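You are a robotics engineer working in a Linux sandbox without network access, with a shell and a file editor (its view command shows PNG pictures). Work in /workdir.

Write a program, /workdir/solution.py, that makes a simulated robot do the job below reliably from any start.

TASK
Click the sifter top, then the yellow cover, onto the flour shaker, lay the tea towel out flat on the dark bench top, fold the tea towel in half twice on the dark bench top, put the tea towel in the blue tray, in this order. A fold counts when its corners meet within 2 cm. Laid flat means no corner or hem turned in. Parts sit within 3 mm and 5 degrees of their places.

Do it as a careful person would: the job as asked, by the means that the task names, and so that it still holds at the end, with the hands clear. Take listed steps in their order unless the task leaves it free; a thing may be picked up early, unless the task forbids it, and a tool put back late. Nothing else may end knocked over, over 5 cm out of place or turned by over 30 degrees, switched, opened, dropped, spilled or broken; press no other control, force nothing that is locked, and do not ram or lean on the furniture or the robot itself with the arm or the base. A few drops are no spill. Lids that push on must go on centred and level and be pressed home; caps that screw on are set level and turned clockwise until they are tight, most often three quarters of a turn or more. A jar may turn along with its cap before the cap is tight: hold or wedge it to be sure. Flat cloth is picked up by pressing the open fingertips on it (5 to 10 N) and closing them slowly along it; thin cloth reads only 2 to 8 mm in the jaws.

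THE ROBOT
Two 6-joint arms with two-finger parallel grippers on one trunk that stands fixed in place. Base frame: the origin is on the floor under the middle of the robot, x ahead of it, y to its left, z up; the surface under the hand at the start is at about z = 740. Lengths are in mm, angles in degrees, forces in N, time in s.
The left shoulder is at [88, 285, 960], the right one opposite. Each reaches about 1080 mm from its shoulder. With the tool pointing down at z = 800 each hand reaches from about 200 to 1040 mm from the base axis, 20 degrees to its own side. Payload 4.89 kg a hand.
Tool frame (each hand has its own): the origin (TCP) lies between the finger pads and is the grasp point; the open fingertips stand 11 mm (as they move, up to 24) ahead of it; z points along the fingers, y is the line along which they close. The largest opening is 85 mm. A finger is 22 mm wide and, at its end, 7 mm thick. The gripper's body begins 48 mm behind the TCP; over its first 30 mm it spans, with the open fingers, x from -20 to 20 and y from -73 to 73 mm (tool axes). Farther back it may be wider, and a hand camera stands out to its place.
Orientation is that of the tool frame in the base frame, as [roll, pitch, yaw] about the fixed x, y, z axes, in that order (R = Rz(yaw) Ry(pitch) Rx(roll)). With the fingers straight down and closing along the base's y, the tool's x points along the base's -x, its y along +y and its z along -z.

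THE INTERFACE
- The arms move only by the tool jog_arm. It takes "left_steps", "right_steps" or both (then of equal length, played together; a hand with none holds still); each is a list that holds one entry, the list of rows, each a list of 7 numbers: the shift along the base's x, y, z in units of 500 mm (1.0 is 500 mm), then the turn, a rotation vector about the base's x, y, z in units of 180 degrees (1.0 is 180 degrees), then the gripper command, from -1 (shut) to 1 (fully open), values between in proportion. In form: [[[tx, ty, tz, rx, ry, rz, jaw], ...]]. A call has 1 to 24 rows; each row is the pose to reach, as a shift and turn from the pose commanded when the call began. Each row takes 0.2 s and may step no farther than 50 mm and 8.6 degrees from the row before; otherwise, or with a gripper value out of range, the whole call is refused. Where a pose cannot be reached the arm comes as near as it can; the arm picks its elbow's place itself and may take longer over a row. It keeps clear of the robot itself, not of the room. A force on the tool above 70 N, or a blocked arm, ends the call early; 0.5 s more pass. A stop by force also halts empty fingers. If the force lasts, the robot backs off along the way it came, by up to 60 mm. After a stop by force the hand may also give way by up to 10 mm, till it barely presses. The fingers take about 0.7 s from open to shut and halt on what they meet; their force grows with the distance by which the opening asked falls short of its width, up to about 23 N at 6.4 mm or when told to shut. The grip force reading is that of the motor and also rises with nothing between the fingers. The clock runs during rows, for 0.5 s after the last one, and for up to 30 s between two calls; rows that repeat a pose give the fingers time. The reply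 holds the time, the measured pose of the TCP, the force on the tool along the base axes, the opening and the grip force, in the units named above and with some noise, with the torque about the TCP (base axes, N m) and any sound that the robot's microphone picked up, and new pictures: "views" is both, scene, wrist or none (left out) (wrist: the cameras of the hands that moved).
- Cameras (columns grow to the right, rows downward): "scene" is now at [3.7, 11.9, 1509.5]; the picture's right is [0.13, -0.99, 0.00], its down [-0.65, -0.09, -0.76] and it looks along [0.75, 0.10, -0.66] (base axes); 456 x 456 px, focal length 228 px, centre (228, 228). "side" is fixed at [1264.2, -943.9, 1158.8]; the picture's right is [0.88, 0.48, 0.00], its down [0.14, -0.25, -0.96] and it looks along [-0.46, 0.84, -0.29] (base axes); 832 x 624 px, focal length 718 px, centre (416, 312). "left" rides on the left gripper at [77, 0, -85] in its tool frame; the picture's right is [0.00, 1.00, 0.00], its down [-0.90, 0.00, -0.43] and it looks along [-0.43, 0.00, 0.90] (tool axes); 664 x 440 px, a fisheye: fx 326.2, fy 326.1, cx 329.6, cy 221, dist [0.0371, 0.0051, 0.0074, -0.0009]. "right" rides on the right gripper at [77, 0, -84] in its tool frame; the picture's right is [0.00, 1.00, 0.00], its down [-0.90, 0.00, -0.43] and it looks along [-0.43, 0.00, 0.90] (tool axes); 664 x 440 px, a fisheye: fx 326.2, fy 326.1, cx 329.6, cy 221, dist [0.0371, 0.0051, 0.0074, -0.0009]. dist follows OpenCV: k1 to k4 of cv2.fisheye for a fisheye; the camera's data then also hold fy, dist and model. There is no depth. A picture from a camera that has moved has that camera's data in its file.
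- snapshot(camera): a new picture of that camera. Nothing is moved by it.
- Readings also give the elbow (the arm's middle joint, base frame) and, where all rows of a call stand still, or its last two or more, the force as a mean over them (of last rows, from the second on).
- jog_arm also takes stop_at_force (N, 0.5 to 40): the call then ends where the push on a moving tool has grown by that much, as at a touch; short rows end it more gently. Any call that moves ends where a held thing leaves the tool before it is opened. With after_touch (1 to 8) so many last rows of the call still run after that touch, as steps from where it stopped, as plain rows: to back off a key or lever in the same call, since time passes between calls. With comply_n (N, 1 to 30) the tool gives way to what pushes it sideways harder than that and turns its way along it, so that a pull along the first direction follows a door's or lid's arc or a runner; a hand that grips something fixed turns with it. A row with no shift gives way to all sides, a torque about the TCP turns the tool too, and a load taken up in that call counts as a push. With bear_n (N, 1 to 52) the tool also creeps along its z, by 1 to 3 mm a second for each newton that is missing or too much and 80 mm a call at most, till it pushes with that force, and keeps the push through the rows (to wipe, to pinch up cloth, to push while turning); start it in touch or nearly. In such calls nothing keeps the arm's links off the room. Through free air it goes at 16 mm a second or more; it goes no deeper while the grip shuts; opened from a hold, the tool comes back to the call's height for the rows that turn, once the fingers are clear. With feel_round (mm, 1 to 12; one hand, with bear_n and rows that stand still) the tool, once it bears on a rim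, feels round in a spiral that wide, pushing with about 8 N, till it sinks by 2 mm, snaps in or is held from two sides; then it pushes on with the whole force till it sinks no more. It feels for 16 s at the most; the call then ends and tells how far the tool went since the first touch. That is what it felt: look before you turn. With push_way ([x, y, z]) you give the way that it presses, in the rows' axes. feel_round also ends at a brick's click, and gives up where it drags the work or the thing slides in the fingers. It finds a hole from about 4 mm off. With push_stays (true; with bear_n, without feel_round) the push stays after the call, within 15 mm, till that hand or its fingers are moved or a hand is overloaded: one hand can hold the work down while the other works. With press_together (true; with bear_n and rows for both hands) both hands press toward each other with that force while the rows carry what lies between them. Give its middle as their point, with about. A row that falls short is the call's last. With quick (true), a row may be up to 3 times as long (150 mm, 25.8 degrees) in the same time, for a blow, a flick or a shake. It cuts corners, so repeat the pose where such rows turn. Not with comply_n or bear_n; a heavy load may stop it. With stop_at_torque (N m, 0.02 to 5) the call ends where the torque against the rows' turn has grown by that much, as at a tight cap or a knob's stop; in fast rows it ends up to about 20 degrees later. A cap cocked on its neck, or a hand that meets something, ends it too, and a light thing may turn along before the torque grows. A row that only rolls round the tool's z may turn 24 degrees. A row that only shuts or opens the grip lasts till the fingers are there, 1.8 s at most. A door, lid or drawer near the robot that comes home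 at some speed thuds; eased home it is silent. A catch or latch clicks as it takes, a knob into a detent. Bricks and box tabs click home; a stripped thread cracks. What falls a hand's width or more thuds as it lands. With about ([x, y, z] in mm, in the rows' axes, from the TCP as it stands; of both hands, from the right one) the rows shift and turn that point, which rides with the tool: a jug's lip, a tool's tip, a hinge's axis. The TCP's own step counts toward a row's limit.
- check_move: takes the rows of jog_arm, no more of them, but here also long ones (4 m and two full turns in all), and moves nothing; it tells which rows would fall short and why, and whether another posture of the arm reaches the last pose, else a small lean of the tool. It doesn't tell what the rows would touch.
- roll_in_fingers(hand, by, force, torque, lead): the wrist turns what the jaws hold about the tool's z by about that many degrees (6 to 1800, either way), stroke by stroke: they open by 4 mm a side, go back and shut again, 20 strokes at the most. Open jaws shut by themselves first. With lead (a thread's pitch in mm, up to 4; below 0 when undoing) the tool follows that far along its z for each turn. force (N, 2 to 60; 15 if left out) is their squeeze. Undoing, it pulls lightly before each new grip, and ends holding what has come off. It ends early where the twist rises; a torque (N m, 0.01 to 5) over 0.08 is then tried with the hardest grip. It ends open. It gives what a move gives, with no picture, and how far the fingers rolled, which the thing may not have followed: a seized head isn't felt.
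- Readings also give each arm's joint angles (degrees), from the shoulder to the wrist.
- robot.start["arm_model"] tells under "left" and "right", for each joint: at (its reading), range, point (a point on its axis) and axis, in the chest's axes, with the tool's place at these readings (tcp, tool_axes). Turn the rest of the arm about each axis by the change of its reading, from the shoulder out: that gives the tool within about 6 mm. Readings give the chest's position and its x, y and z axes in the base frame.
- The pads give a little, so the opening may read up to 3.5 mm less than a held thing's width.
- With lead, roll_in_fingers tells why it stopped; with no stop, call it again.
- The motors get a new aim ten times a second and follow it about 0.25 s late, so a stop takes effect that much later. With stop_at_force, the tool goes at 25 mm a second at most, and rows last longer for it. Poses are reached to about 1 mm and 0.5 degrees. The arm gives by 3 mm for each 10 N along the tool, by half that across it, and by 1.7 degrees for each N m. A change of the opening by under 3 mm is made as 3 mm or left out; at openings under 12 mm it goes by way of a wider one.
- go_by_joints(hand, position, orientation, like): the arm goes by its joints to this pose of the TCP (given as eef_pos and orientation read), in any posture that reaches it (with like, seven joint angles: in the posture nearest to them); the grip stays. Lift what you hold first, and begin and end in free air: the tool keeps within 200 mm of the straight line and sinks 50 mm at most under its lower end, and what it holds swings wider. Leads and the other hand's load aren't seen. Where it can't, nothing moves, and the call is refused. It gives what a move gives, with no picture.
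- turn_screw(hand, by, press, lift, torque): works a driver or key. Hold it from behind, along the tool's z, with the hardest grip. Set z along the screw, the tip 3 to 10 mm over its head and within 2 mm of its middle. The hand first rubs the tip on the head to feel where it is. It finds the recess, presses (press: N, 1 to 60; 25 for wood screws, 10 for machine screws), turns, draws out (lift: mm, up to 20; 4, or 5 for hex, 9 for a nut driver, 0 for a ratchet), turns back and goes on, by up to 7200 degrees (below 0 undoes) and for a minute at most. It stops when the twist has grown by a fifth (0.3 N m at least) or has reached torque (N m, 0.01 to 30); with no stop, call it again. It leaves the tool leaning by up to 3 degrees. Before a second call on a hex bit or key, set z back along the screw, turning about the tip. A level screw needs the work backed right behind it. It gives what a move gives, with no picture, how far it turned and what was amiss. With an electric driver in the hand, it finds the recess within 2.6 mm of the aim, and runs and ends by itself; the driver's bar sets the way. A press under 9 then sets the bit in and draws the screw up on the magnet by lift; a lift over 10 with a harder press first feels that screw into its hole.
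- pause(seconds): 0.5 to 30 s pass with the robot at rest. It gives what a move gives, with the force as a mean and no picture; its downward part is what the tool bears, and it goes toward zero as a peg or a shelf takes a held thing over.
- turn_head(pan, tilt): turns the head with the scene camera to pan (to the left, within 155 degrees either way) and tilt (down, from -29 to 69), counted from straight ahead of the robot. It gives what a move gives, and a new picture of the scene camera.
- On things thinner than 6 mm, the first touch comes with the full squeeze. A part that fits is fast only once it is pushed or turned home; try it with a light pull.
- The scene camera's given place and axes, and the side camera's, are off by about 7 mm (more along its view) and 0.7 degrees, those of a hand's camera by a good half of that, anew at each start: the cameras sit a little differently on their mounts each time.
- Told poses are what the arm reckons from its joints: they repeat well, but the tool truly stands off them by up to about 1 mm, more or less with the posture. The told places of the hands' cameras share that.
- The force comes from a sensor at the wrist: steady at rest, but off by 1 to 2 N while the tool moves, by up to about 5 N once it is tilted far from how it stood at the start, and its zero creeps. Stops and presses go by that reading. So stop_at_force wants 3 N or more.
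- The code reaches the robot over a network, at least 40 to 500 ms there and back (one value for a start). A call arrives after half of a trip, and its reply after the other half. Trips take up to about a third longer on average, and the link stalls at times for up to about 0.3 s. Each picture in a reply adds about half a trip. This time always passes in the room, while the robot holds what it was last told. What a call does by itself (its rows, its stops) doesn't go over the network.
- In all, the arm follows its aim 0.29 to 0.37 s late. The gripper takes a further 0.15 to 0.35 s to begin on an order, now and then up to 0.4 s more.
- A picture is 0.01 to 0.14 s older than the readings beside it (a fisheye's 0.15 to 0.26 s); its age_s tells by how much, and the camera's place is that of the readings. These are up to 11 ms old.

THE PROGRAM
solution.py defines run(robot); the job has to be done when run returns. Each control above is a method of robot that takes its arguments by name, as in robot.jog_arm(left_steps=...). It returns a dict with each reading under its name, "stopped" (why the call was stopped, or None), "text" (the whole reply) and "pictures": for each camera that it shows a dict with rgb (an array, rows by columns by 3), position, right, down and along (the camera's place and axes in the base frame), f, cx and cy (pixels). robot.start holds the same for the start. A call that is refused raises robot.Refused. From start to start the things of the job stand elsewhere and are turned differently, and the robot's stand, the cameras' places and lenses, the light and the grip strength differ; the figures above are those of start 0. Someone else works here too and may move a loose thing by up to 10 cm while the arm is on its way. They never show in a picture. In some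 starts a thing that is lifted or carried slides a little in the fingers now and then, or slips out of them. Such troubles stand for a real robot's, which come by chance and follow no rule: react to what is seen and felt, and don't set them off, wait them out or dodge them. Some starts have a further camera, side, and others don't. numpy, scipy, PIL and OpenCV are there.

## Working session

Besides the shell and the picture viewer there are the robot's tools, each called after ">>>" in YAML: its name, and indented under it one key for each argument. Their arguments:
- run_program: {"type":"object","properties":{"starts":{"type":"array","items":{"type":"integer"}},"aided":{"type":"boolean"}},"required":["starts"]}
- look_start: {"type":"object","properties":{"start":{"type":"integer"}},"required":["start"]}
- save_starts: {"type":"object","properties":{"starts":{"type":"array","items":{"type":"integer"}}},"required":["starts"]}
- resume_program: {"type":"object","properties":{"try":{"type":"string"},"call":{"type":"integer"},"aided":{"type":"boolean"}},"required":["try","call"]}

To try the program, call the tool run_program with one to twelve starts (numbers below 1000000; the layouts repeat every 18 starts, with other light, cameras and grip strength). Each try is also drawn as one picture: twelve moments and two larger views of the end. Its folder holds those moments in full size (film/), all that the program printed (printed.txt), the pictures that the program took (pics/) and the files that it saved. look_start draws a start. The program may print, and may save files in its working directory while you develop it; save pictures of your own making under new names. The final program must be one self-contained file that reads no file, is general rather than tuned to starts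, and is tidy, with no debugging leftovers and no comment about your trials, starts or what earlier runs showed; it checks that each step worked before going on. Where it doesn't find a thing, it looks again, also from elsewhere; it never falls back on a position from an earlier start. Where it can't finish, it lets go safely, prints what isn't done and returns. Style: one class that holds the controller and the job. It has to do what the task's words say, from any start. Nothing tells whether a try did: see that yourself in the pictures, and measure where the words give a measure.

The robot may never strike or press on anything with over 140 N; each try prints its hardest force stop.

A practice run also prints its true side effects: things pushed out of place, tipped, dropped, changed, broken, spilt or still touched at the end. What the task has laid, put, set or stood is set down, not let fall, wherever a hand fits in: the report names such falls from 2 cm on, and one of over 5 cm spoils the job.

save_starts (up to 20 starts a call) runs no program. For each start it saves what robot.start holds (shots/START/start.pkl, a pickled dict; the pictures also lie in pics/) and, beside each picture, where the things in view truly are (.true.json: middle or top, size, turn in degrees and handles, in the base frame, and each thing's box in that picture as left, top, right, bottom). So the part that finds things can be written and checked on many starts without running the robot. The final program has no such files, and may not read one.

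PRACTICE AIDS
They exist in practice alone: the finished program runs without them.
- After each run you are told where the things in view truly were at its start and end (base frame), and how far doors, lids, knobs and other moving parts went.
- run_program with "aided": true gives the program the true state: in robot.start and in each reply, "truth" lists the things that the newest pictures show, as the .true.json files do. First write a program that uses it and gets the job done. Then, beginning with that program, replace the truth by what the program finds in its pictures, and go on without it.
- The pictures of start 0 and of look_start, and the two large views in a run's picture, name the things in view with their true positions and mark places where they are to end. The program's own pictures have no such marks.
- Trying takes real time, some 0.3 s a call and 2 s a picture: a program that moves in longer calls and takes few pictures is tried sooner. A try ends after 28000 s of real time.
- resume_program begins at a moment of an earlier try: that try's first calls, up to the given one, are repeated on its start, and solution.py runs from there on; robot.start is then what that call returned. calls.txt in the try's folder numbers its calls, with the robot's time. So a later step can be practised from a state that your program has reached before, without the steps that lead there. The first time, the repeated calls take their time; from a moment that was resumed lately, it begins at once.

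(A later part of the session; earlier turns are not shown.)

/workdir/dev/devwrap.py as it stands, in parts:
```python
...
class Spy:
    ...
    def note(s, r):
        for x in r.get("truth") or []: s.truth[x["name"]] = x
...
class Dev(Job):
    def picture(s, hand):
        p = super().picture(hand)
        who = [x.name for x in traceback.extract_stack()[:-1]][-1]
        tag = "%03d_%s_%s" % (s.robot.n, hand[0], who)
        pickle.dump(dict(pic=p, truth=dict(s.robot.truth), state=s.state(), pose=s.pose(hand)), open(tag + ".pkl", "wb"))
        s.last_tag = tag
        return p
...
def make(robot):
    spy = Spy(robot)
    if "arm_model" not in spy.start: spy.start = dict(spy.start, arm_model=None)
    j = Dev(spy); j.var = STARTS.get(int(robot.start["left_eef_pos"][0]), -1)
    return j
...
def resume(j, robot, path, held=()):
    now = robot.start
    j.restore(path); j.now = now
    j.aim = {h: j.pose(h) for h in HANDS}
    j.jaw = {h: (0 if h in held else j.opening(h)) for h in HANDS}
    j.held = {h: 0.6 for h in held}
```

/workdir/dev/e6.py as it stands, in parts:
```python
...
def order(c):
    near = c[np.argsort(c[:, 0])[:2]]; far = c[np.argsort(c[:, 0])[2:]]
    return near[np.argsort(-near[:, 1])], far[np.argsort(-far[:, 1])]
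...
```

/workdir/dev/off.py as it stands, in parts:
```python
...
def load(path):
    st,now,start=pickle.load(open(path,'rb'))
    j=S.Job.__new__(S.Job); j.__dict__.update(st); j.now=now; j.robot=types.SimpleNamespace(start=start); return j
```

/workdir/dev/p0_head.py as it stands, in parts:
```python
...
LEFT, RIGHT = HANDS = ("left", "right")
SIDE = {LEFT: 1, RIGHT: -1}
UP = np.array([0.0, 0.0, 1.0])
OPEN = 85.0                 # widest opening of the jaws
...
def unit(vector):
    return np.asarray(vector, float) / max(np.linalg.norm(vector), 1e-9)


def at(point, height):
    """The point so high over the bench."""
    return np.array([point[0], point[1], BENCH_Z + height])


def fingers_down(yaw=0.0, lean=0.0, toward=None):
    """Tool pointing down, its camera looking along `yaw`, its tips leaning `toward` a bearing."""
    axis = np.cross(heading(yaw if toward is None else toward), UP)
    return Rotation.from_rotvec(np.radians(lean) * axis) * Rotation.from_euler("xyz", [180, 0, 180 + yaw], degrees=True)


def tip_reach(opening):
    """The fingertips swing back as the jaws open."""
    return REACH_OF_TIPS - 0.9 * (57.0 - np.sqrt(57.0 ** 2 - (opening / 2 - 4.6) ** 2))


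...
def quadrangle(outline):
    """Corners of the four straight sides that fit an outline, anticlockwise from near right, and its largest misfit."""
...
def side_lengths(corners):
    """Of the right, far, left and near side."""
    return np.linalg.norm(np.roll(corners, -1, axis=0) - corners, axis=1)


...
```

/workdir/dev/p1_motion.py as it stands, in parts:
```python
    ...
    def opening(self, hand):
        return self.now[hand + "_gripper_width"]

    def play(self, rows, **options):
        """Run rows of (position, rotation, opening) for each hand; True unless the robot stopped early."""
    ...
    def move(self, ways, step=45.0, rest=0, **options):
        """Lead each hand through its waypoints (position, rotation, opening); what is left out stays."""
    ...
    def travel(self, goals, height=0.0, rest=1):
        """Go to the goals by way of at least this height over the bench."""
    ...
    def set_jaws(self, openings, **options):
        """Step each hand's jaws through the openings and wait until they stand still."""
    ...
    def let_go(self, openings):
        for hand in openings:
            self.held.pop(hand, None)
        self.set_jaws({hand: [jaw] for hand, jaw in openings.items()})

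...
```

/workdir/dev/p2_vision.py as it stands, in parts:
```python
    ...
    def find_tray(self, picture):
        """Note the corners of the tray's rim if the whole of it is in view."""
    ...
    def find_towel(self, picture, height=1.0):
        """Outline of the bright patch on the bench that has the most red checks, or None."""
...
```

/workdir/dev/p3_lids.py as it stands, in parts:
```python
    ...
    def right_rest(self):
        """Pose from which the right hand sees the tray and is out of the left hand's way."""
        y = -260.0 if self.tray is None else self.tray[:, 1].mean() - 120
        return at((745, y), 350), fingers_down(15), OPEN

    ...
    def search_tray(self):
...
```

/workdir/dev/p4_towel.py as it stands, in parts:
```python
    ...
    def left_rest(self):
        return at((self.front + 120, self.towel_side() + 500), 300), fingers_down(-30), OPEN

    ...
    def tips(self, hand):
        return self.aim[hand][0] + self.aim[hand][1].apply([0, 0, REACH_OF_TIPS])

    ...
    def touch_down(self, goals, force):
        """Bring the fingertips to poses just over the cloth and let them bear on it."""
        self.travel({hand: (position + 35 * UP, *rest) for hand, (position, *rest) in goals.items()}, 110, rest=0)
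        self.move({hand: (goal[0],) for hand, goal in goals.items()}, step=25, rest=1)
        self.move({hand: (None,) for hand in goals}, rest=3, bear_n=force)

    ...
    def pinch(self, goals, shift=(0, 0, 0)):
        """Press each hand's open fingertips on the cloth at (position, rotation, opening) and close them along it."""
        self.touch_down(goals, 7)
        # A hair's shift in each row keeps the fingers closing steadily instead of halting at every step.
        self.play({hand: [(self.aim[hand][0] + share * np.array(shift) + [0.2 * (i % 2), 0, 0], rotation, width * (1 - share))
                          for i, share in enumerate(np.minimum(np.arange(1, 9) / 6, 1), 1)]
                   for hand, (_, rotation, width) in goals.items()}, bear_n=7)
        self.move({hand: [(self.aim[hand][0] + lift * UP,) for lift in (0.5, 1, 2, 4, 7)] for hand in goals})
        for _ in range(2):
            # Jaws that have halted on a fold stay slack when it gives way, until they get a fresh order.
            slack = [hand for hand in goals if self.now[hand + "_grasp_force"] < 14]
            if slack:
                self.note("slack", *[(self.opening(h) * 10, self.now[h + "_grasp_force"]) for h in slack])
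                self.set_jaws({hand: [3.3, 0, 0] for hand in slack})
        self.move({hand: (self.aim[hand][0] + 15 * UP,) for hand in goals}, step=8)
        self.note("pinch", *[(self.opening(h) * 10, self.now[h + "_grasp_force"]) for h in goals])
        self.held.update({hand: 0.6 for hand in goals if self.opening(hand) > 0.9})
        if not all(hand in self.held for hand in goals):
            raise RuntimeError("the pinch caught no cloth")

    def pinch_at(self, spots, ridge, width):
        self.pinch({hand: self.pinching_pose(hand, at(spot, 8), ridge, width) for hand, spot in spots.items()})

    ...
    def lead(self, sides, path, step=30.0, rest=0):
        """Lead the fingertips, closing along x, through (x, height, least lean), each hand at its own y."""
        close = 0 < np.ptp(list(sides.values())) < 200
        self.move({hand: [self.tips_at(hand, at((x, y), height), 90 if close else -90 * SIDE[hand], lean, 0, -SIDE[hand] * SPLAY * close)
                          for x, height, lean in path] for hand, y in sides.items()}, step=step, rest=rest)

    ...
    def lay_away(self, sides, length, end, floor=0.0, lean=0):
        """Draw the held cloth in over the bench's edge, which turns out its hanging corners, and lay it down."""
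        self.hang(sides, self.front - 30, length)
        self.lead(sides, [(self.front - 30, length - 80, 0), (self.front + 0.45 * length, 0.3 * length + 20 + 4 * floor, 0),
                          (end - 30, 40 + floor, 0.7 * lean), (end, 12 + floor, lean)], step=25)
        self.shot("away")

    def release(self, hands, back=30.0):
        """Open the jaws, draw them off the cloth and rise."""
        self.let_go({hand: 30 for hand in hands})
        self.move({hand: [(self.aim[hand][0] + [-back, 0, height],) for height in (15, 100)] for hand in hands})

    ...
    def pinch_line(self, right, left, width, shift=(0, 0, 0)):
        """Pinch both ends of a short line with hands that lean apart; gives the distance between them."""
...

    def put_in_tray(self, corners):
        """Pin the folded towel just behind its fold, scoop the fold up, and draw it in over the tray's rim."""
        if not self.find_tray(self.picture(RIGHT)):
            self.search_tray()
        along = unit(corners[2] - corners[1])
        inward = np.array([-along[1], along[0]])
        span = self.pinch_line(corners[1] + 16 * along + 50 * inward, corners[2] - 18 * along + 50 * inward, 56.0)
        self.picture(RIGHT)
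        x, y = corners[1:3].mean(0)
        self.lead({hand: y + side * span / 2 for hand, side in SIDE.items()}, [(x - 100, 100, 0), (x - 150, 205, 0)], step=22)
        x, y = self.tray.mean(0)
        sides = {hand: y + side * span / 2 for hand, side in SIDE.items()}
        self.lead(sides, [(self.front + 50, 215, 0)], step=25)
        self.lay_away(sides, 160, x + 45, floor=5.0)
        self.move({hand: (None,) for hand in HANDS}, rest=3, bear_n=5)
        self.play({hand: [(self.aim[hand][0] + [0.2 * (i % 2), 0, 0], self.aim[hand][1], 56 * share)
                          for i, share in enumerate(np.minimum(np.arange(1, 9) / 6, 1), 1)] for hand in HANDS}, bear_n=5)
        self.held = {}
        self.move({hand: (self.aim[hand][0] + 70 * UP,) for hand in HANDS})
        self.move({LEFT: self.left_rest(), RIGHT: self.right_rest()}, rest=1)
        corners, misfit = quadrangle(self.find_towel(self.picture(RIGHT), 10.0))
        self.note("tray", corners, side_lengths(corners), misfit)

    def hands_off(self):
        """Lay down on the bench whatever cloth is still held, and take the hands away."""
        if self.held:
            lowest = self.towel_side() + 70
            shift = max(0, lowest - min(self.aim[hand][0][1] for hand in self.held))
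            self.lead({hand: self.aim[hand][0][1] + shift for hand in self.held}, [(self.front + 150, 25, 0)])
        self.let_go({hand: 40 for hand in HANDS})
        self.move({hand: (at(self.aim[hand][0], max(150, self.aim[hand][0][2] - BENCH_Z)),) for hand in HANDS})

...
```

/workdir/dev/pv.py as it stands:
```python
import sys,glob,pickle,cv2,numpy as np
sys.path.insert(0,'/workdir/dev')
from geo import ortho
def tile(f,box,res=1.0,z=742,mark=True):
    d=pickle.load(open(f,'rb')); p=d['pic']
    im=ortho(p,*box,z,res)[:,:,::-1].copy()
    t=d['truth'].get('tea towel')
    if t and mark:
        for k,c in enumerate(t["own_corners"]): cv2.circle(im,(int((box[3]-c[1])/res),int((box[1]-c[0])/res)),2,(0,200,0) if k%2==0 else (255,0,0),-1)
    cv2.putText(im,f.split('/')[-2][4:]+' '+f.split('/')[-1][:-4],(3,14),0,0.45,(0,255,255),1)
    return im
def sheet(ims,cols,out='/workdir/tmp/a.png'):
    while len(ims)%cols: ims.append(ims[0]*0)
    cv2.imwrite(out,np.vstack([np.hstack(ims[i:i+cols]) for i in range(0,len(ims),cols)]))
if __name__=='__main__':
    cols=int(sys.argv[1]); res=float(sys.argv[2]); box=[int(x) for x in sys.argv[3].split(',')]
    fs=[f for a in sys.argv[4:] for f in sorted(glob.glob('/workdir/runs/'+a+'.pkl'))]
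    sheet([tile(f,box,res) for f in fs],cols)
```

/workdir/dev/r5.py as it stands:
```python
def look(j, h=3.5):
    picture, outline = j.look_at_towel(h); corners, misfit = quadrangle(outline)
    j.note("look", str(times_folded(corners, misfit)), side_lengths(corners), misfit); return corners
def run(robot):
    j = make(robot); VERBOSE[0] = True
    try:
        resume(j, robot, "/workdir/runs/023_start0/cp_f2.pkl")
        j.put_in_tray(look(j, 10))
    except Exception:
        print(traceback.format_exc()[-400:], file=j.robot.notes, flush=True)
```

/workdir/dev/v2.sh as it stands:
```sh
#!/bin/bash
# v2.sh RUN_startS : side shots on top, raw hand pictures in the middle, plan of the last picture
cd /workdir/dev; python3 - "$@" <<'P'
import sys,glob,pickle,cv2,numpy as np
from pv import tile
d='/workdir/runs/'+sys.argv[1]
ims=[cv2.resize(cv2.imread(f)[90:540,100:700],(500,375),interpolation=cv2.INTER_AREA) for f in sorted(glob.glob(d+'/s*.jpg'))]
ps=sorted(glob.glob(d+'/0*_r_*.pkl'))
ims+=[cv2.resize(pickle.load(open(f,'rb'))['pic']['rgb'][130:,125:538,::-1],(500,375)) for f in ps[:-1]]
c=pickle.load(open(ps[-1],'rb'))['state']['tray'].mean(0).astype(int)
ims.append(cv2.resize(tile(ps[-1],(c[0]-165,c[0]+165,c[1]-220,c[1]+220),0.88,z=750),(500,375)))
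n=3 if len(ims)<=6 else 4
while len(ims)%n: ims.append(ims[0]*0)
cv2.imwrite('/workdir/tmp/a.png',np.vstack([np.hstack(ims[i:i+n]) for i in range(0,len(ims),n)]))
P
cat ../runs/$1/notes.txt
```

View /workdir/tmp/a.png

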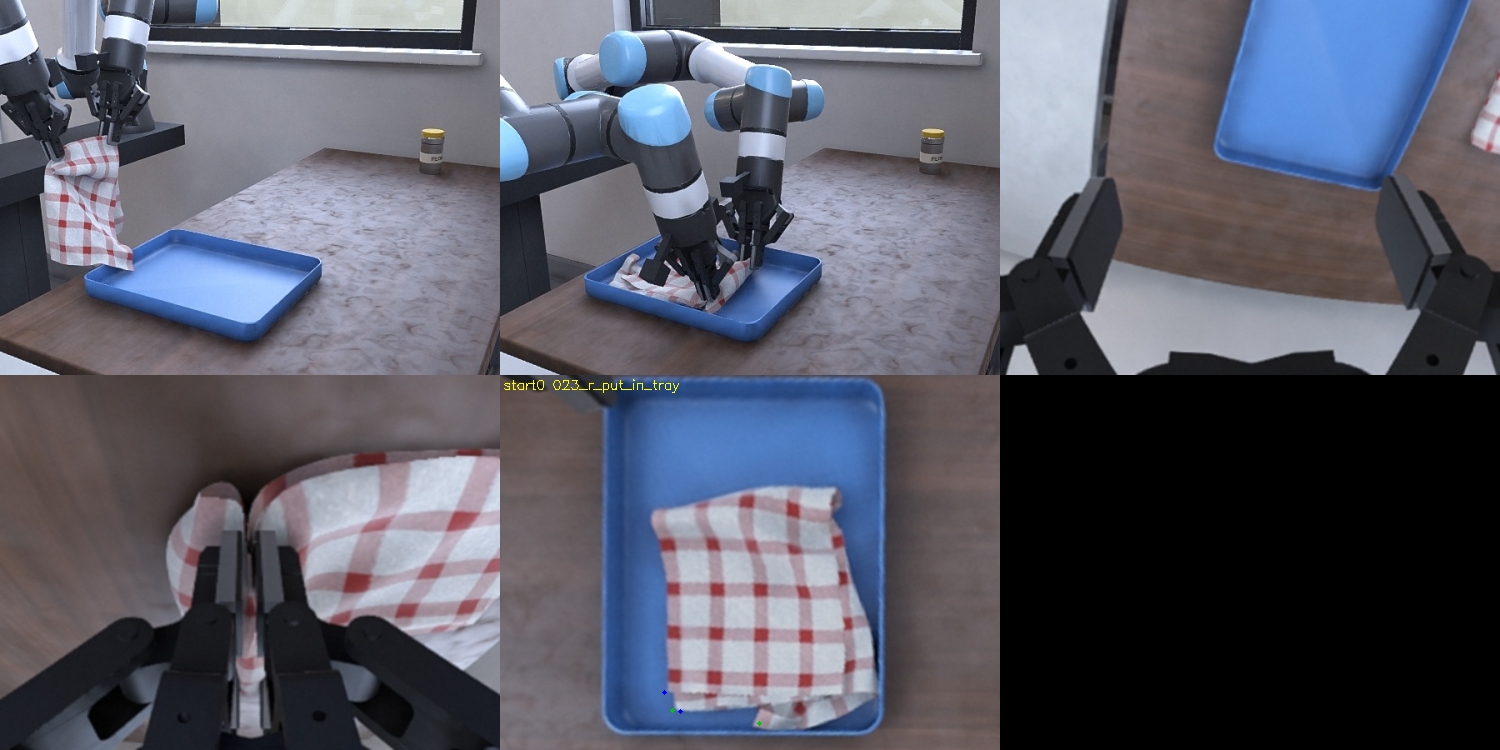

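```bash
cd /workdir/dev; cat > r6.py <<'E'
def run(robot):
    j = make(robot); VERBOSE[0] = True
    try:
        resume(j, robot, "/workdir/runs/023_start0/cp_f2.pkl")
        c = np.array([843.0, 140.0]); inward = np.array([-1.0, 0, 0])
        j.travel({LEFT: (at(c + [-15, -5], 48), fingers_down(-90, 48), OPEN)}, 130)
        j.picture(LEFT)
        rotation = fingers_down(-90, 20)
        W = 44.0
        position = at(c + [-3, -18], 12) - rotation.apply([0, 0, tip_reach(W)])
        j.touch_down({LEFT: (position, rotation, W)}, 7)
        j.picture(LEFT)
        for k in range(3):
            j.play({LEFT: [(j.aim[LEFT][0] + (i / 6) * 19 * inward + [0.2 * (i % 2), 0, 0], rotation, W * (1 - (2 * k + i) / 6)) for i in (1, 2, 2, 2)]}, bear_n=7)
            j.picture(LEFT)
        j.move({LEFT: [(j.aim[LEFT][0] + lift * UP,) for lift in (0.5, 1, 2, 4, 10, 20, 40)]}, rest=2)
        j.picture(LEFT)
        j.note("pinch", (j.opening(LEFT) * 10, j.now["left_grasp_force"]))
    except Exception:
        print(traceback.format_exc()[-400:], file=j.robot.notes, flush=True)
E
./mk.sh p0_head.py p1_motion.py p2_vision.py p3_lids.py p4_towel.py devwrap.py r6.py
cat > raw.py <<'E'
import sys,glob,pickle,cv2,numpy as np
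cols=int(sys.argv[1]); x0,x1,y0,y1=[int(v) for v in sys.argv[2].split(',')]; sc=float(sys.argv[3])
fs=[f for a in sys.argv[4:] for f in sorted(glob.glob('/workdir/runs/'+a+'.pkl'))]
ims=[]
for f in fs:
    im=cv2.resize(pickle.load(open(f,'rb'))['pic']['rgb'][y0:y1,x0:x1,::-1],None,fx=sc,fy=sc,interpolation=cv2.INTER_CUBIC); cv2.putText(im,f.split('/')[-2][4:]+' '+f.split('/')[-1][:-4],(3,14),0,0.45,(0,255,255),1); ims.append(im)
while len(ims)%cols: ims.append(ims[0]*0)
cv2.imwrite('/workdir/tmp/a.png',np.vstack([np.hstack(ims[i:i+cols]) for i in range(0,len(ims),cols)]))
E
```

```text
ok
```

>>> resume_program:
  try: "023_start0"
  call: 165
  aided: true

```text
start 0: the program ran to its end; ended at 342 s after 14 calls; force stops 0; side effects: tea towel is still touched; picture: runs/029_start0/film.png
truly, at the start (base frame, mm): flour shaker middle [653.0, 537.0, 784.0], turned -114.0 degrees; sifter top middle [682.0, 343.0, 751.0], turned 150.0 degrees; shaker cover middle [765.0, 599.0, 747.0], turned 11.0 degrees; tea towel middle [860.0, 106.0, 760.0], its own corners [[804.0, 229.0, 741.0], [800.0, 120.0, 741.0], [970.0, 1.0, 741.0], [823.0, 46.0, 773.0]], 20% lying open; dark bench top top [885.0, 100.0, 740.0], turned -90.0 degrees; linen tray top [780.0, -245.0, 744.0], turned -90.0 degrees; blue tray middle [780.0, -245.0, 755.0], turned -90.0 degrees
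truly, at the end (base frame, mm): flour shaker middle [926.0, 571.0, 784.0], turned -115.0 degrees; sifter top middle [926.0, 571.0, 831.0], turned 147.0 degrees; shaker cover middle [926.0, 571.0, 841.0], turned 12.0 degrees; tea towel middle [729.0, 59.0, 747.0], its own corners [[632.0, 133.0, 741.0], [626.0, 128.0, 742.0], [622.0, 135.0, 744.0], [632.0, 139.0, 746.0]], 25% lying open; dark bench top top [885.0, 100.0, 740.0], turned -90.0 degrees; linen tray top [780.0, -245.0, 744.0], turned -90.0 degrees; blue tray middle [780.0, -245.0, 755.0], turned -90.0 degrees
```

```bash
cd /workdir/dev; python3 raw.py 3 200,470,190,400 2.0 '029_start0/0*_l_run'; cat ../runs/029_start0/notes.txt; grep -v snapshot ../runs/029_start0/log.txt | cut -c1-130
```

```text
pinch #14 t342 [28,5] 
1 t=329.0 travel {} | l [828.1, 135.7, 787.8] F[-2.6, -4.8, -0.3] w85.1 g0.0 
3 t=331.4 touch_down>travel {} | l [839.6, 128.5, 807.2] F[-1.4, -1.9, -0.6] w43.9 g0.1 
4 t=332.7 touch_down {} | l [839.9, 128.6, 772.6] F[-1.1, -2.3, -0.2] w43.9 g0.0 
5 t=334.2 touch_down {'bear_n': 7} | l [840.4, 126.3, 768.3] F[-1.3, -0.4, 7.7] w44.9 g1.4 
7 t=335.8  {'bear_n': 7} | l [834.3, 126.3, 770.0] F[-0.9, -1.3, 9.0] w29.9 g0.1 
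9 t=337.5  {'bear_n': 7} | l [828.0, 126.6, 770.9] F[-1.5, -1.6, 10.1] w14.0 g2.1 
11 t=339.1  {'bear_n': 7} | l [821.7, 127.0, 770.0] F[0.3, -2.1, 6.4] w2.8 g6.4 
13 t=341.8  {} | l [820.5, 126.5, 805.9] F[-1.4, -2.4, -0.5] w2.8 g5.4 
```

View /workdir/tmp/a.png

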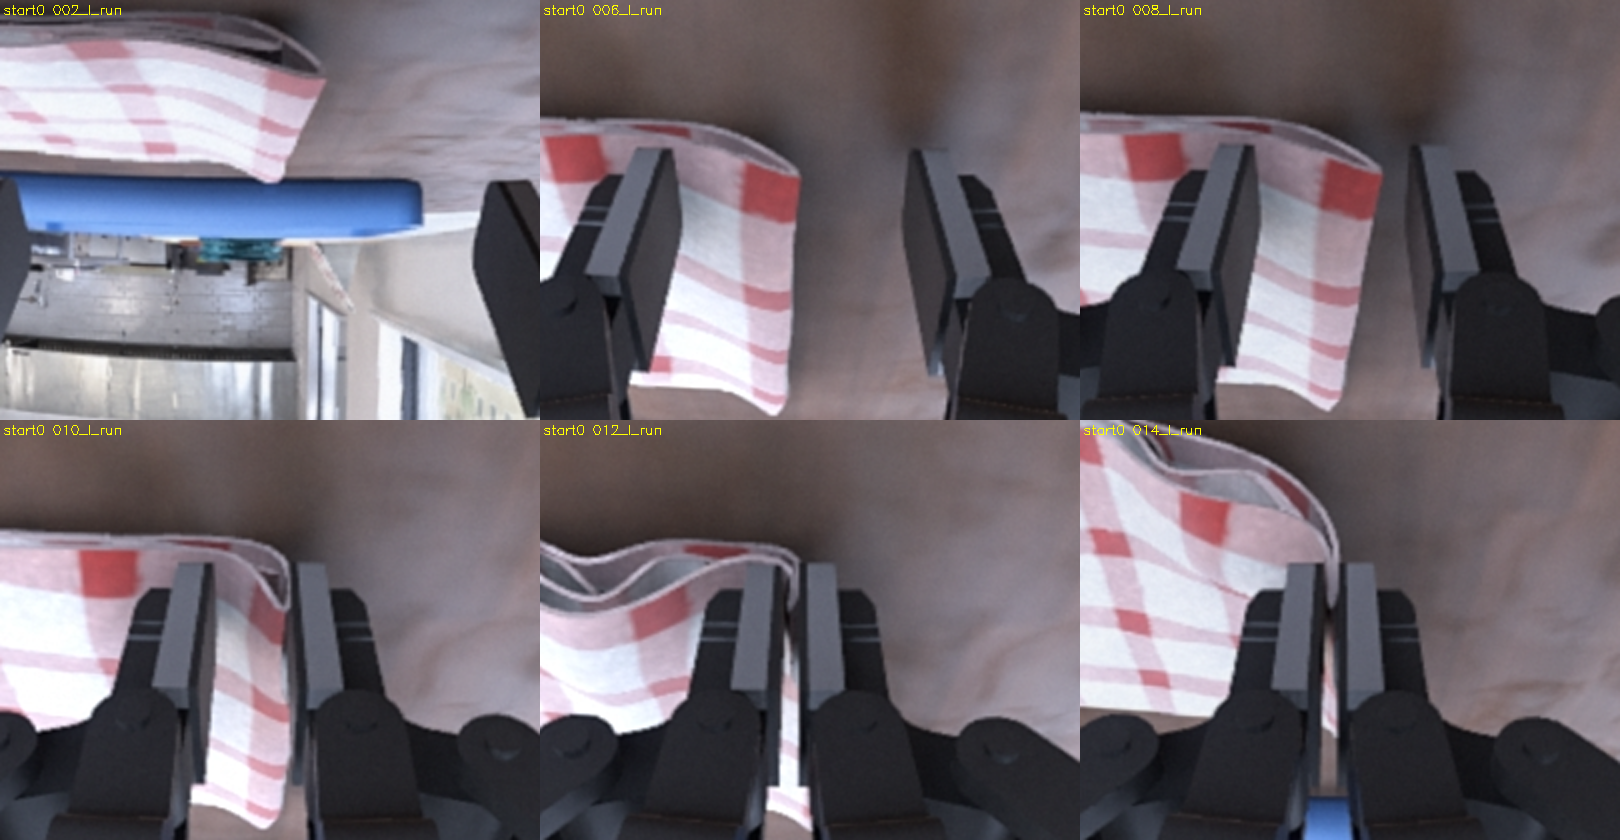

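```bash
cd /workdir/dev; python3 - <<'P'
s=open('p4_towel.py').read()
a=s.index('    def put_in_tray(self'); b=s.index('    def hands_off(self')
new='''    def put_in_tray(self, corners):
        """Scoop up the towel's fold, grip it deep enough to hold the inner layers, and draw it in over the tray's rim."""
        if not self.find_tray(self.picture(RIGHT)):
            self.search_tray()
        along = unit(corners[2] - corners[1])
        inward = np.array([-along[1], along[0], 0])
        span = self.pinch_line(corners[1] + 14 * along, corners[2] - 14 * along, 42.0, 18 * inward)
        self.move({hand: (at(self.aim[hand][0] + 50 * inward, 110),) for hand in HANDS}, step=20, rest=1)
        self.shot("raised")
        for hand in HANDS:
            position, rotation = self.aim[hand]
            self.let_go({hand: 26})
            self.move({hand: (position + rotation.apply([0, 0, 28]),)}, step=15, rest=1)
            self.picture(hand)
            self.grip([hand])
        span = np.linalg.norm((self.tips(LEFT) - self.tips(RIGHT))[:2])
        x, y = corners[1:3].mean(0)
        self.lead({hand: y + side * span / 2 for hand, side in SIDE.items()}, [(x - 110, 140, 0), (x - 150, 225, 0)], step=22)
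        x, y = self.tray.mean(0)
        sides = {hand: y + side * span / 2 for hand, side in SIDE.items()}
        self.lead(sides, [(self.front + 50, 235, 0)], step=25)
        self.lay_away(sides, 180, x + 65, floor=5.0)
        self.release(HANDS, -25)
        self.move({LEFT: self.left_rest(), RIGHT: self.right_rest()}, rest=1)
        corners, misfit = quadrangle(self.find_towel(self.picture(RIGHT), 10.0))
        self.note("tray", corners, side_lengths(corners), misfit)

'''
s=s[:a]+new+s[b:]
a=s.index('        for _ in range(2):\n            # Jaws that'); b=s.index('    def pinch_at(self')
s=s[:a]+'''        self.grip(list(goals))
        self.move({hand: (self.aim[hand][0] + 15 * UP,) for hand in goals}, step=8)

    def grip(self, hands):
        """Shut the jaws firmly on cloth. Having halted on a fold that then gave way, they need a fresh order."""
        if any(self.jaw[hand] for hand in hands):
            self.set_jaws({hand: [0] for hand in hands})
        for _ in range(2):
            slack = [hand for hand in hands if self.now[hand + "_grasp_force"] < 14]
            if slack:
                self.note("slack", *[(self.opening(h) * 10, self.now[h + "_grasp_force"]) for h in slack])
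                self.set_jaws({hand: [3.3, 0, 0] for hand in slack})
        self.note("pinch", *[(self.opening(h) * 10, self.now[h + "_grasp_force"]) for h in hands])
        self.held.update({hand: 0.6 for hand in hands if self.opening(hand) > 0.9})
        if not all(hand in self.held for hand in hands):
            raise RuntimeError("the jaws caught no cloth")

'''+s[b:]
open('p4_towel.py','w').write(s)
P
./mk.sh p0_head.py p1_motion.py p2_vision.py p3_lids.py p4_towel.py devwrap.py r5.py
```

```text
ok
```

>>> resume_program:
  try: "023_start0"
  call: 165
  aided: true

```text
start 0: the program ran to its end; ended at 340 s after 9 calls; force stops 0; side effects: tea towel is still touched; picture: runs/030_start0/film.png
truly, at the start (base frame, mm): flour shaker middle [653.0, 537.0, 784.0], turned -114.0 degrees; sifter top middle [682.0, 343.0, 751.0], turned 150.0 degrees; shaker cover middle [765.0, 599.0, 747.0], turned 11.0 degrees; tea towel middle [860.0, 106.0, 760.0], its own corners [[804.0, 229.0, 741.0], [800.0, 120.0, 741.0], [970.0, 1.0, 741.0], [823.0, 46.0, 773.0]], 20% lying open; dark bench top top [885.0, 100.0, 740.0], turned -90.0 degrees; linen tray top [780.0, -245.0, 744.0], turned -90.0 degrees; blue tray middle [780.0, -245.0, 755.0], turned -90.0 degrees
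truly, at the end (base frame, mm): flour shaker middle [926.0, 571.0, 784.0], turned -115.0 degrees; sifter top middle [926.0, 571.0, 831.0], turned 147.0 degrees; shaker cover middle [926.0, 571.0, 841.0], turned 12.0 degrees; tea towel middle [732.0, 59.0, 744.0], its own corners [[634.0, 133.0, 741.0], [628.0, 127.0, 742.0], [623.0, 134.0, 744.0], [637.0, 139.0, 746.0]], 25% lying open; dark bench top top [885.0, 100.0, 740.0], turned -90.0 degrees; linen tray top [780.0, -245.0, 744.0], turned -90.0 degrees; blue tray middle [780.0, -245.0, 755.0], turned -90.0 degrees
```

```bash
cd /workdir/dev; sed -i "s#0\*_r_\*.pkl#0*_[rl]_[pr]*.pkl#" v2.sh; ./v2.sh 030_start0
```

```text
look #3 t328 2 [218,153,219,160] 4 | open 0.26 top 17 gaps [7, 7, 8, 11, 11, 13]
pinch #9 t340 [39,21] [0,18] 
e(corners[1] + 14 * along, corners[2] - 14 * along, 42.0, 18 * inward)
  File "solution.py", line 905, in pinch_line
    self.pinch(goals, shift)
    ~~~~~~~~~~^^^^^^^^^^^^^^
  File "solution.py", line 756, in pinch
    self.grip(list(goals))
    ~~~~~~~~~^^^^^^^^^^^^^
  File "solution.py", line 771, in grip
    raise RuntimeError("the jaws caught no cloth")
RuntimeError: the jaws caught no cloth
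```

View /workdir/tmp/a.png

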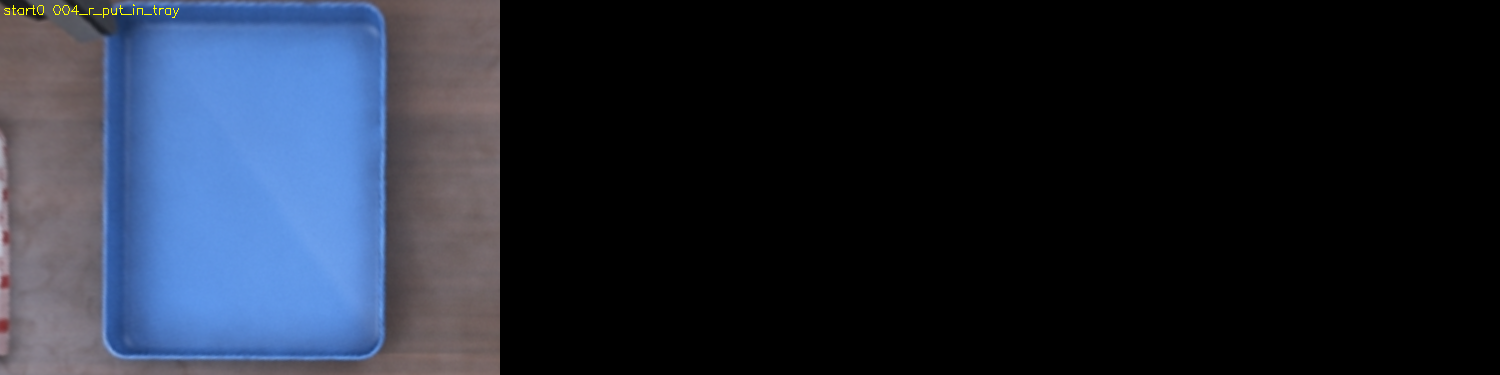

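```bash
cd /workdir/dev; python3 - <<'P'
s=open('p4_towel.py').read()
s=s.replace("span = self.pinch_line(corners[1] + 14 * along, corners[2] - 14 * along, 42.0, 18 * inward)","self.pinch_line(corners[1] + 16 * along + 4 * inward[:2], corners[2] - 17 * along + 4 * inward[:2], 44.0, 19 * inward)")
open('p4_towel.py','w').write(s)
P
./mk.sh p0_head.py p1_motion.py p2_vision.py p3_lids.py p4_towel.py devwrap.py r5.py
```

```text
ok
```

>>> resume_program:
  try: "023_start0"
  call: 165
  aided: true

```text
start 0: the program ran to its end; ended at 346 s after 16 calls; force stops 0; side effects: tea towel is still touched; picture: runs/031_start0/film.png
truly, at the start (base frame, mm): flour shaker middle [653.0, 537.0, 784.0], turned -114.0 degrees; sifter top middle [682.0, 343.0, 751.0], turned 150.0 degrees; shaker cover middle [765.0, 599.0, 747.0], turned 11.0 degrees; tea towel middle [860.0, 106.0, 760.0], its own corners [[804.0, 229.0, 741.0], [800.0, 120.0, 741.0], [970.0, 1.0, 741.0], [823.0, 46.0, 773.0]], 20% lying open; dark bench top top [885.0, 100.0, 740.0], turned -90.0 degrees; linen tray top [780.0, -245.0, 744.0], turned -90.0 degrees; blue tray middle [780.0, -245.0, 755.0], turned -90.0 degrees
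truly, at the end (base frame, mm): flour shaker middle [926.0, 571.0, 784.0], turned -115.0 degrees; sifter top middle [926.0, 571.0, 831.0], turned 147.0 degrees; shaker cover middle [926.0, 571.0, 841.0], turned 12.0 degrees; tea towel middle [721.0, 55.0, 760.0], its own corners [[633.0, 130.0, 741.0], [627.0, 124.0, 743.0], [623.0, 129.0, 744.0], [634.0, 134.0, 746.0]], 20% lying open; dark bench top top [885.0, 100.0, 740.0], turned -90.0 degrees; linen tray top [780.0, -245.0, 744.0], turned -90.0 degrees; blue tray middle [780.0, -245.0, 755.0], turned -90.0 degrees
```

```bash
cd /workdir/dev; ./v2.sh 031_start0
```

```text
look #3 t328 2 [218,153,219,160] 4 | open 0.26 top 17 gaps [7, 7, 8, 11, 11, 13]
pinch #9 t339 [44,23] [23,23] 
   raised [[633, 130, 741], [627, 124, 743], [623, 129, 744], [634, 134, 746]]
pinch #16 t346 [0,17] 
Traceback (most recent call last):
  File "solution.py", line 1063, in run
    j.put_in_tray(look(j, 10))
    ~~~~~~~~~~~~~^^^^^^^^^^^^^
  File "solution.py", line 933, in put_in_tray
    self.grip([hand])
    ~~~~~~~~~^^^^^^^^
  File "solution.py", line 771, in grip
    raise RuntimeError("the jaws caught no cloth")
RuntimeError: the jaws caught no cloth
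```

View /workdir/tmp/a.png

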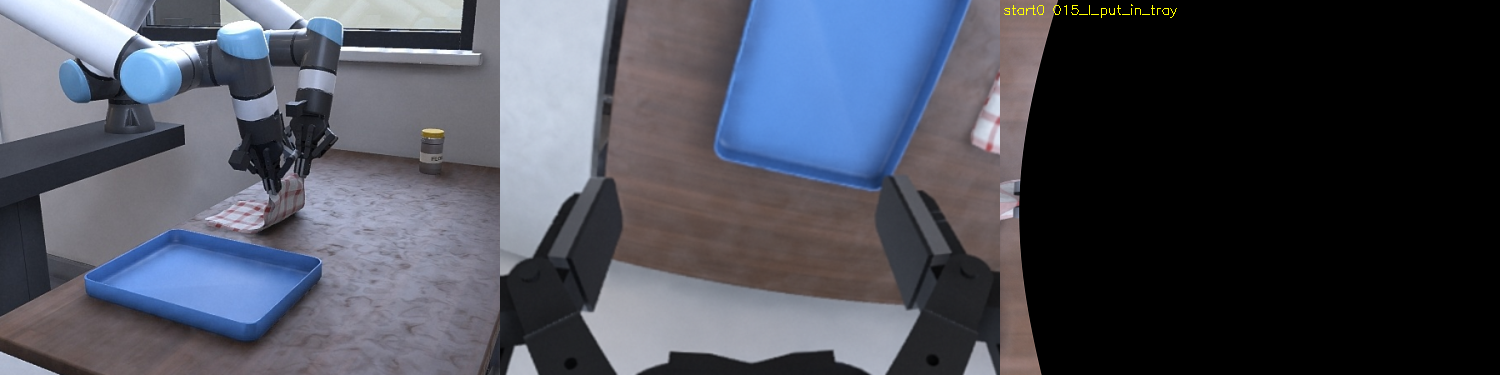

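```bash
cd /workdir/dev; python3 - <<'P'
import pickle,cv2,numpy as np,glob
a=cv2.resize(pickle.load(open('/workdir/runs/031_start0/015_l_put_in_tray.pkl','rb'))['pic']['rgb'][:,:,::-1],None,fx=1.3,fy=1.3)
print(sorted(glob.glob('/workdir/runs/031_start0/film/*')))
b=cv2.imread('/workdir/runs/031_start0/s012_raised.jpg')[230:400,330:520]; b=cv2.resize(b,(640,572),interpolation=cv2.INTER_CUBIC)
cv2.imwrite('/workdir/tmp/a.png',np.hstack([a,b]))
P
sed -n 9,17p ../runs/031_start0/log.txt | cut -c1-200
```

```text
['/workdir/runs/031_start0/film/00_325s.png', '/workdir/runs/031_start0/film/01_325s.png', '/workdir/runs/031_start0/film/02_325s.png', '/workdir/runs/031_start0/film/03_343s.png', '/workdir/runs/031_start0/film/04_343s.png', '/workdir/runs/031_start0/film/05_343s.png', '/workdir/runs/031_start0/film/06_343s.png', '/workdir/runs/031_start0/film/07_343s.png', '/workdir/runs/031_start0/film/08_343s.png', '/workdir/runs/031_start0/film/09_346s.png', '/workdir/runs/031_start0/film/10_346s.png', '/workdir/runs/031_start0/film/11_346s.png']
9 t=338.6 put_in_tray>pinch_line>pinch {} | l [820.3, 121.1, 773.4] F[-1.1, -2.2, -0.5] w2.3 g22.9 | r [817.9, -7.7, 770.5] F[0.1, 1.1, 0.5] w4.4 g23.1 
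10 t=339.7 put_in_tray>pinch_line>pinch {} | l [820.1, 121.0, 788.6] F[-0.9, -2.7, -0.7] w2.3 g23.0 | r [817.6, -7.9, 785.2] F[-5.6, 0.1, 0.4] w3.9 g22.8 
11 t=341.4 put_in_tray {} | l [770.5, 122.4, 845.4] F[-1.2, -2.6, -0.6] w2.3 g22.9 | r [768.3, -6.3, 844.0] F[-1.3, 0.8, -0.2] w3.9 g22.5 
12 snapshot {'camera': 'side'} put_in_tray>_shot
13 t=343.0 put_in_tray>let_go>set_jaws {} | l [770.3, 122.5, 845.3] F[-1.2, -2.5, -0.4] w26.5 g0.1 
14 t=344.3 put_in_tray {} | l [770.2, 112.6, 819.4] F[-1.1, -2.0, -0.4] w26.5 g0.0 
15 snapshot {'camera': 'left'} put_in_tray>picture>picture
16 t=345.9 put_in_tray>grip>set_jaws {} | l [770.2, 112.7, 819.4] F[-1.1, -2.5, -0.4] w0.0 g17.2 
```

View /workdir/tmp/a.png

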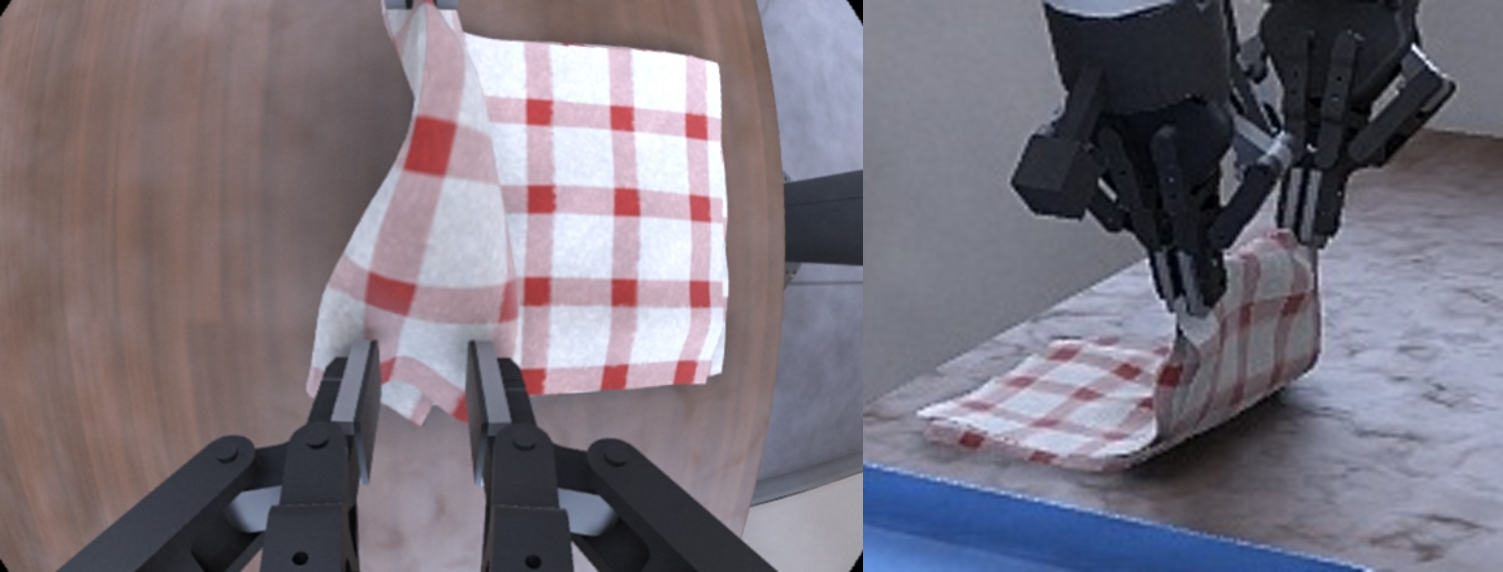

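```bash
cd /workdir/dev; python3 - <<'P'
s=open('p4_towel.py').read()
s=s.replace("at(self.aim[hand][0] + 50 * inward, 110),) for hand in HANDS}, step=20, rest=1)","at(self.aim[hand][0] + 20 * inward, 60),) for hand in HANDS}, step=10, rest=1)")
s=s.replace("""            self.let_go({hand: 26})
            self.move({hand: (position + rotation.apply([0, 0, 28]),)}, step=15, rest=1)
""","""            self.let_go({hand: 17})
            self.picture(hand)
            self.move({hand: (position - 25 * UP,)}, step=15, rest=1)
""")
s=s.replace("        self.move({hand: (self.aim[hand][0] + 15 * UP,) for hand in goals}, step=8)\n","        self.move({hand: (self.aim[hand][0] + 10 * UP,) for hand in goals}, step=8)\n")
open('p4_towel.py','w').write(s)
P
./mk.sh p0_head.py p1_motion.py p2_vision.py p3_lids.py p4_towel.py devwrap.py r5.py
```

```text
ok
```

>>> resume_program:
  try: "023_start0"
  call: 165
  aided: true

```text
start 0: the program ran to its end; ended at 383 s after 36 calls; force stops 0; side effects: none; picture: runs/032_start0/film.png
truly, at the start (base frame, mm): flour shaker middle [653.0, 537.0, 784.0], turned -114.0 degrees; sifter top middle [682.0, 343.0, 751.0], turned 150.0 degrees; shaker cover middle [765.0, 599.0, 747.0], turned 11.0 degrees; tea towel middle [860.0, 106.0, 760.0], its own corners [[804.0, 229.0, 741.0], [800.0, 120.0, 741.0], [970.0, 1.0, 741.0], [823.0, 46.0, 773.0]], 20% lying open; dark bench top top [885.0, 100.0, 740.0], turned -90.0 degrees; linen tray top [780.0, -245.0, 744.0], turned -90.0 degrees; blue tray middle [780.0, -245.0, 755.0], turned -90.0 degrees
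truly, at the end (base frame, mm): flour shaker middle [926.0, 571.0, 784.0], turned -115.0 degrees; sifter top middle [926.0, 571.0, 831.0], turned 147.0 degrees; shaker cover middle [926.0, 571.0, 841.0], turned 12.0 degrees; tea towel middle [757.0, -244.0, 748.0], its own corners [[650.0, -177.0, 745.0], [643.0, -186.0, 747.0], [658.0, -158.0, 745.0], [670.0, -156.0, 747.0]], 28% lying open; dark bench top top [885.0, 100.0, 740.0], turned -90.0 degrees; linen tray top [780.0, -245.0, 744.0], turned -90.0 degrees; blue tray middle [780.0, -245.0, 755.0], turned -90.0 degrees
```

```bash
cd /workdir/dev; sed -i 's#for f in ps\[:-1\]\]#for f in ps[1:-1]]#' v2.sh; ./v2.sh 032_start0
```

```text
look #3 t328 2 [218,153,219,160] 4 | open 0.26 top 17 gaps [7, 7, 8, 11, 11, 13]
pinch #9 t338 [44,23] [23,23] 
   raised [[633, 128, 741], [628, 123, 742], [623, 129, 744], [634, 134, 746]]
slack #17 t350 [37,5] 
pinch #18 t352 [23,23] 
slack #23 t357 [64,14] 
slack #24 t358 [60,13] 
pinch #25 t360 [60,13] 
   hang [[546, -191, 744], [535, -193, 742], [529, -165, 760], [514, -155, 781]]
   away [[650, -177, 745], [643, -187, 747], [659, -158, 745], [670, -156, 747]]
tray #36 t383 [217,155,226,180] 19 | open 0.28 top 30 gaps [11, 12, 20, 29, 31, 40]
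```

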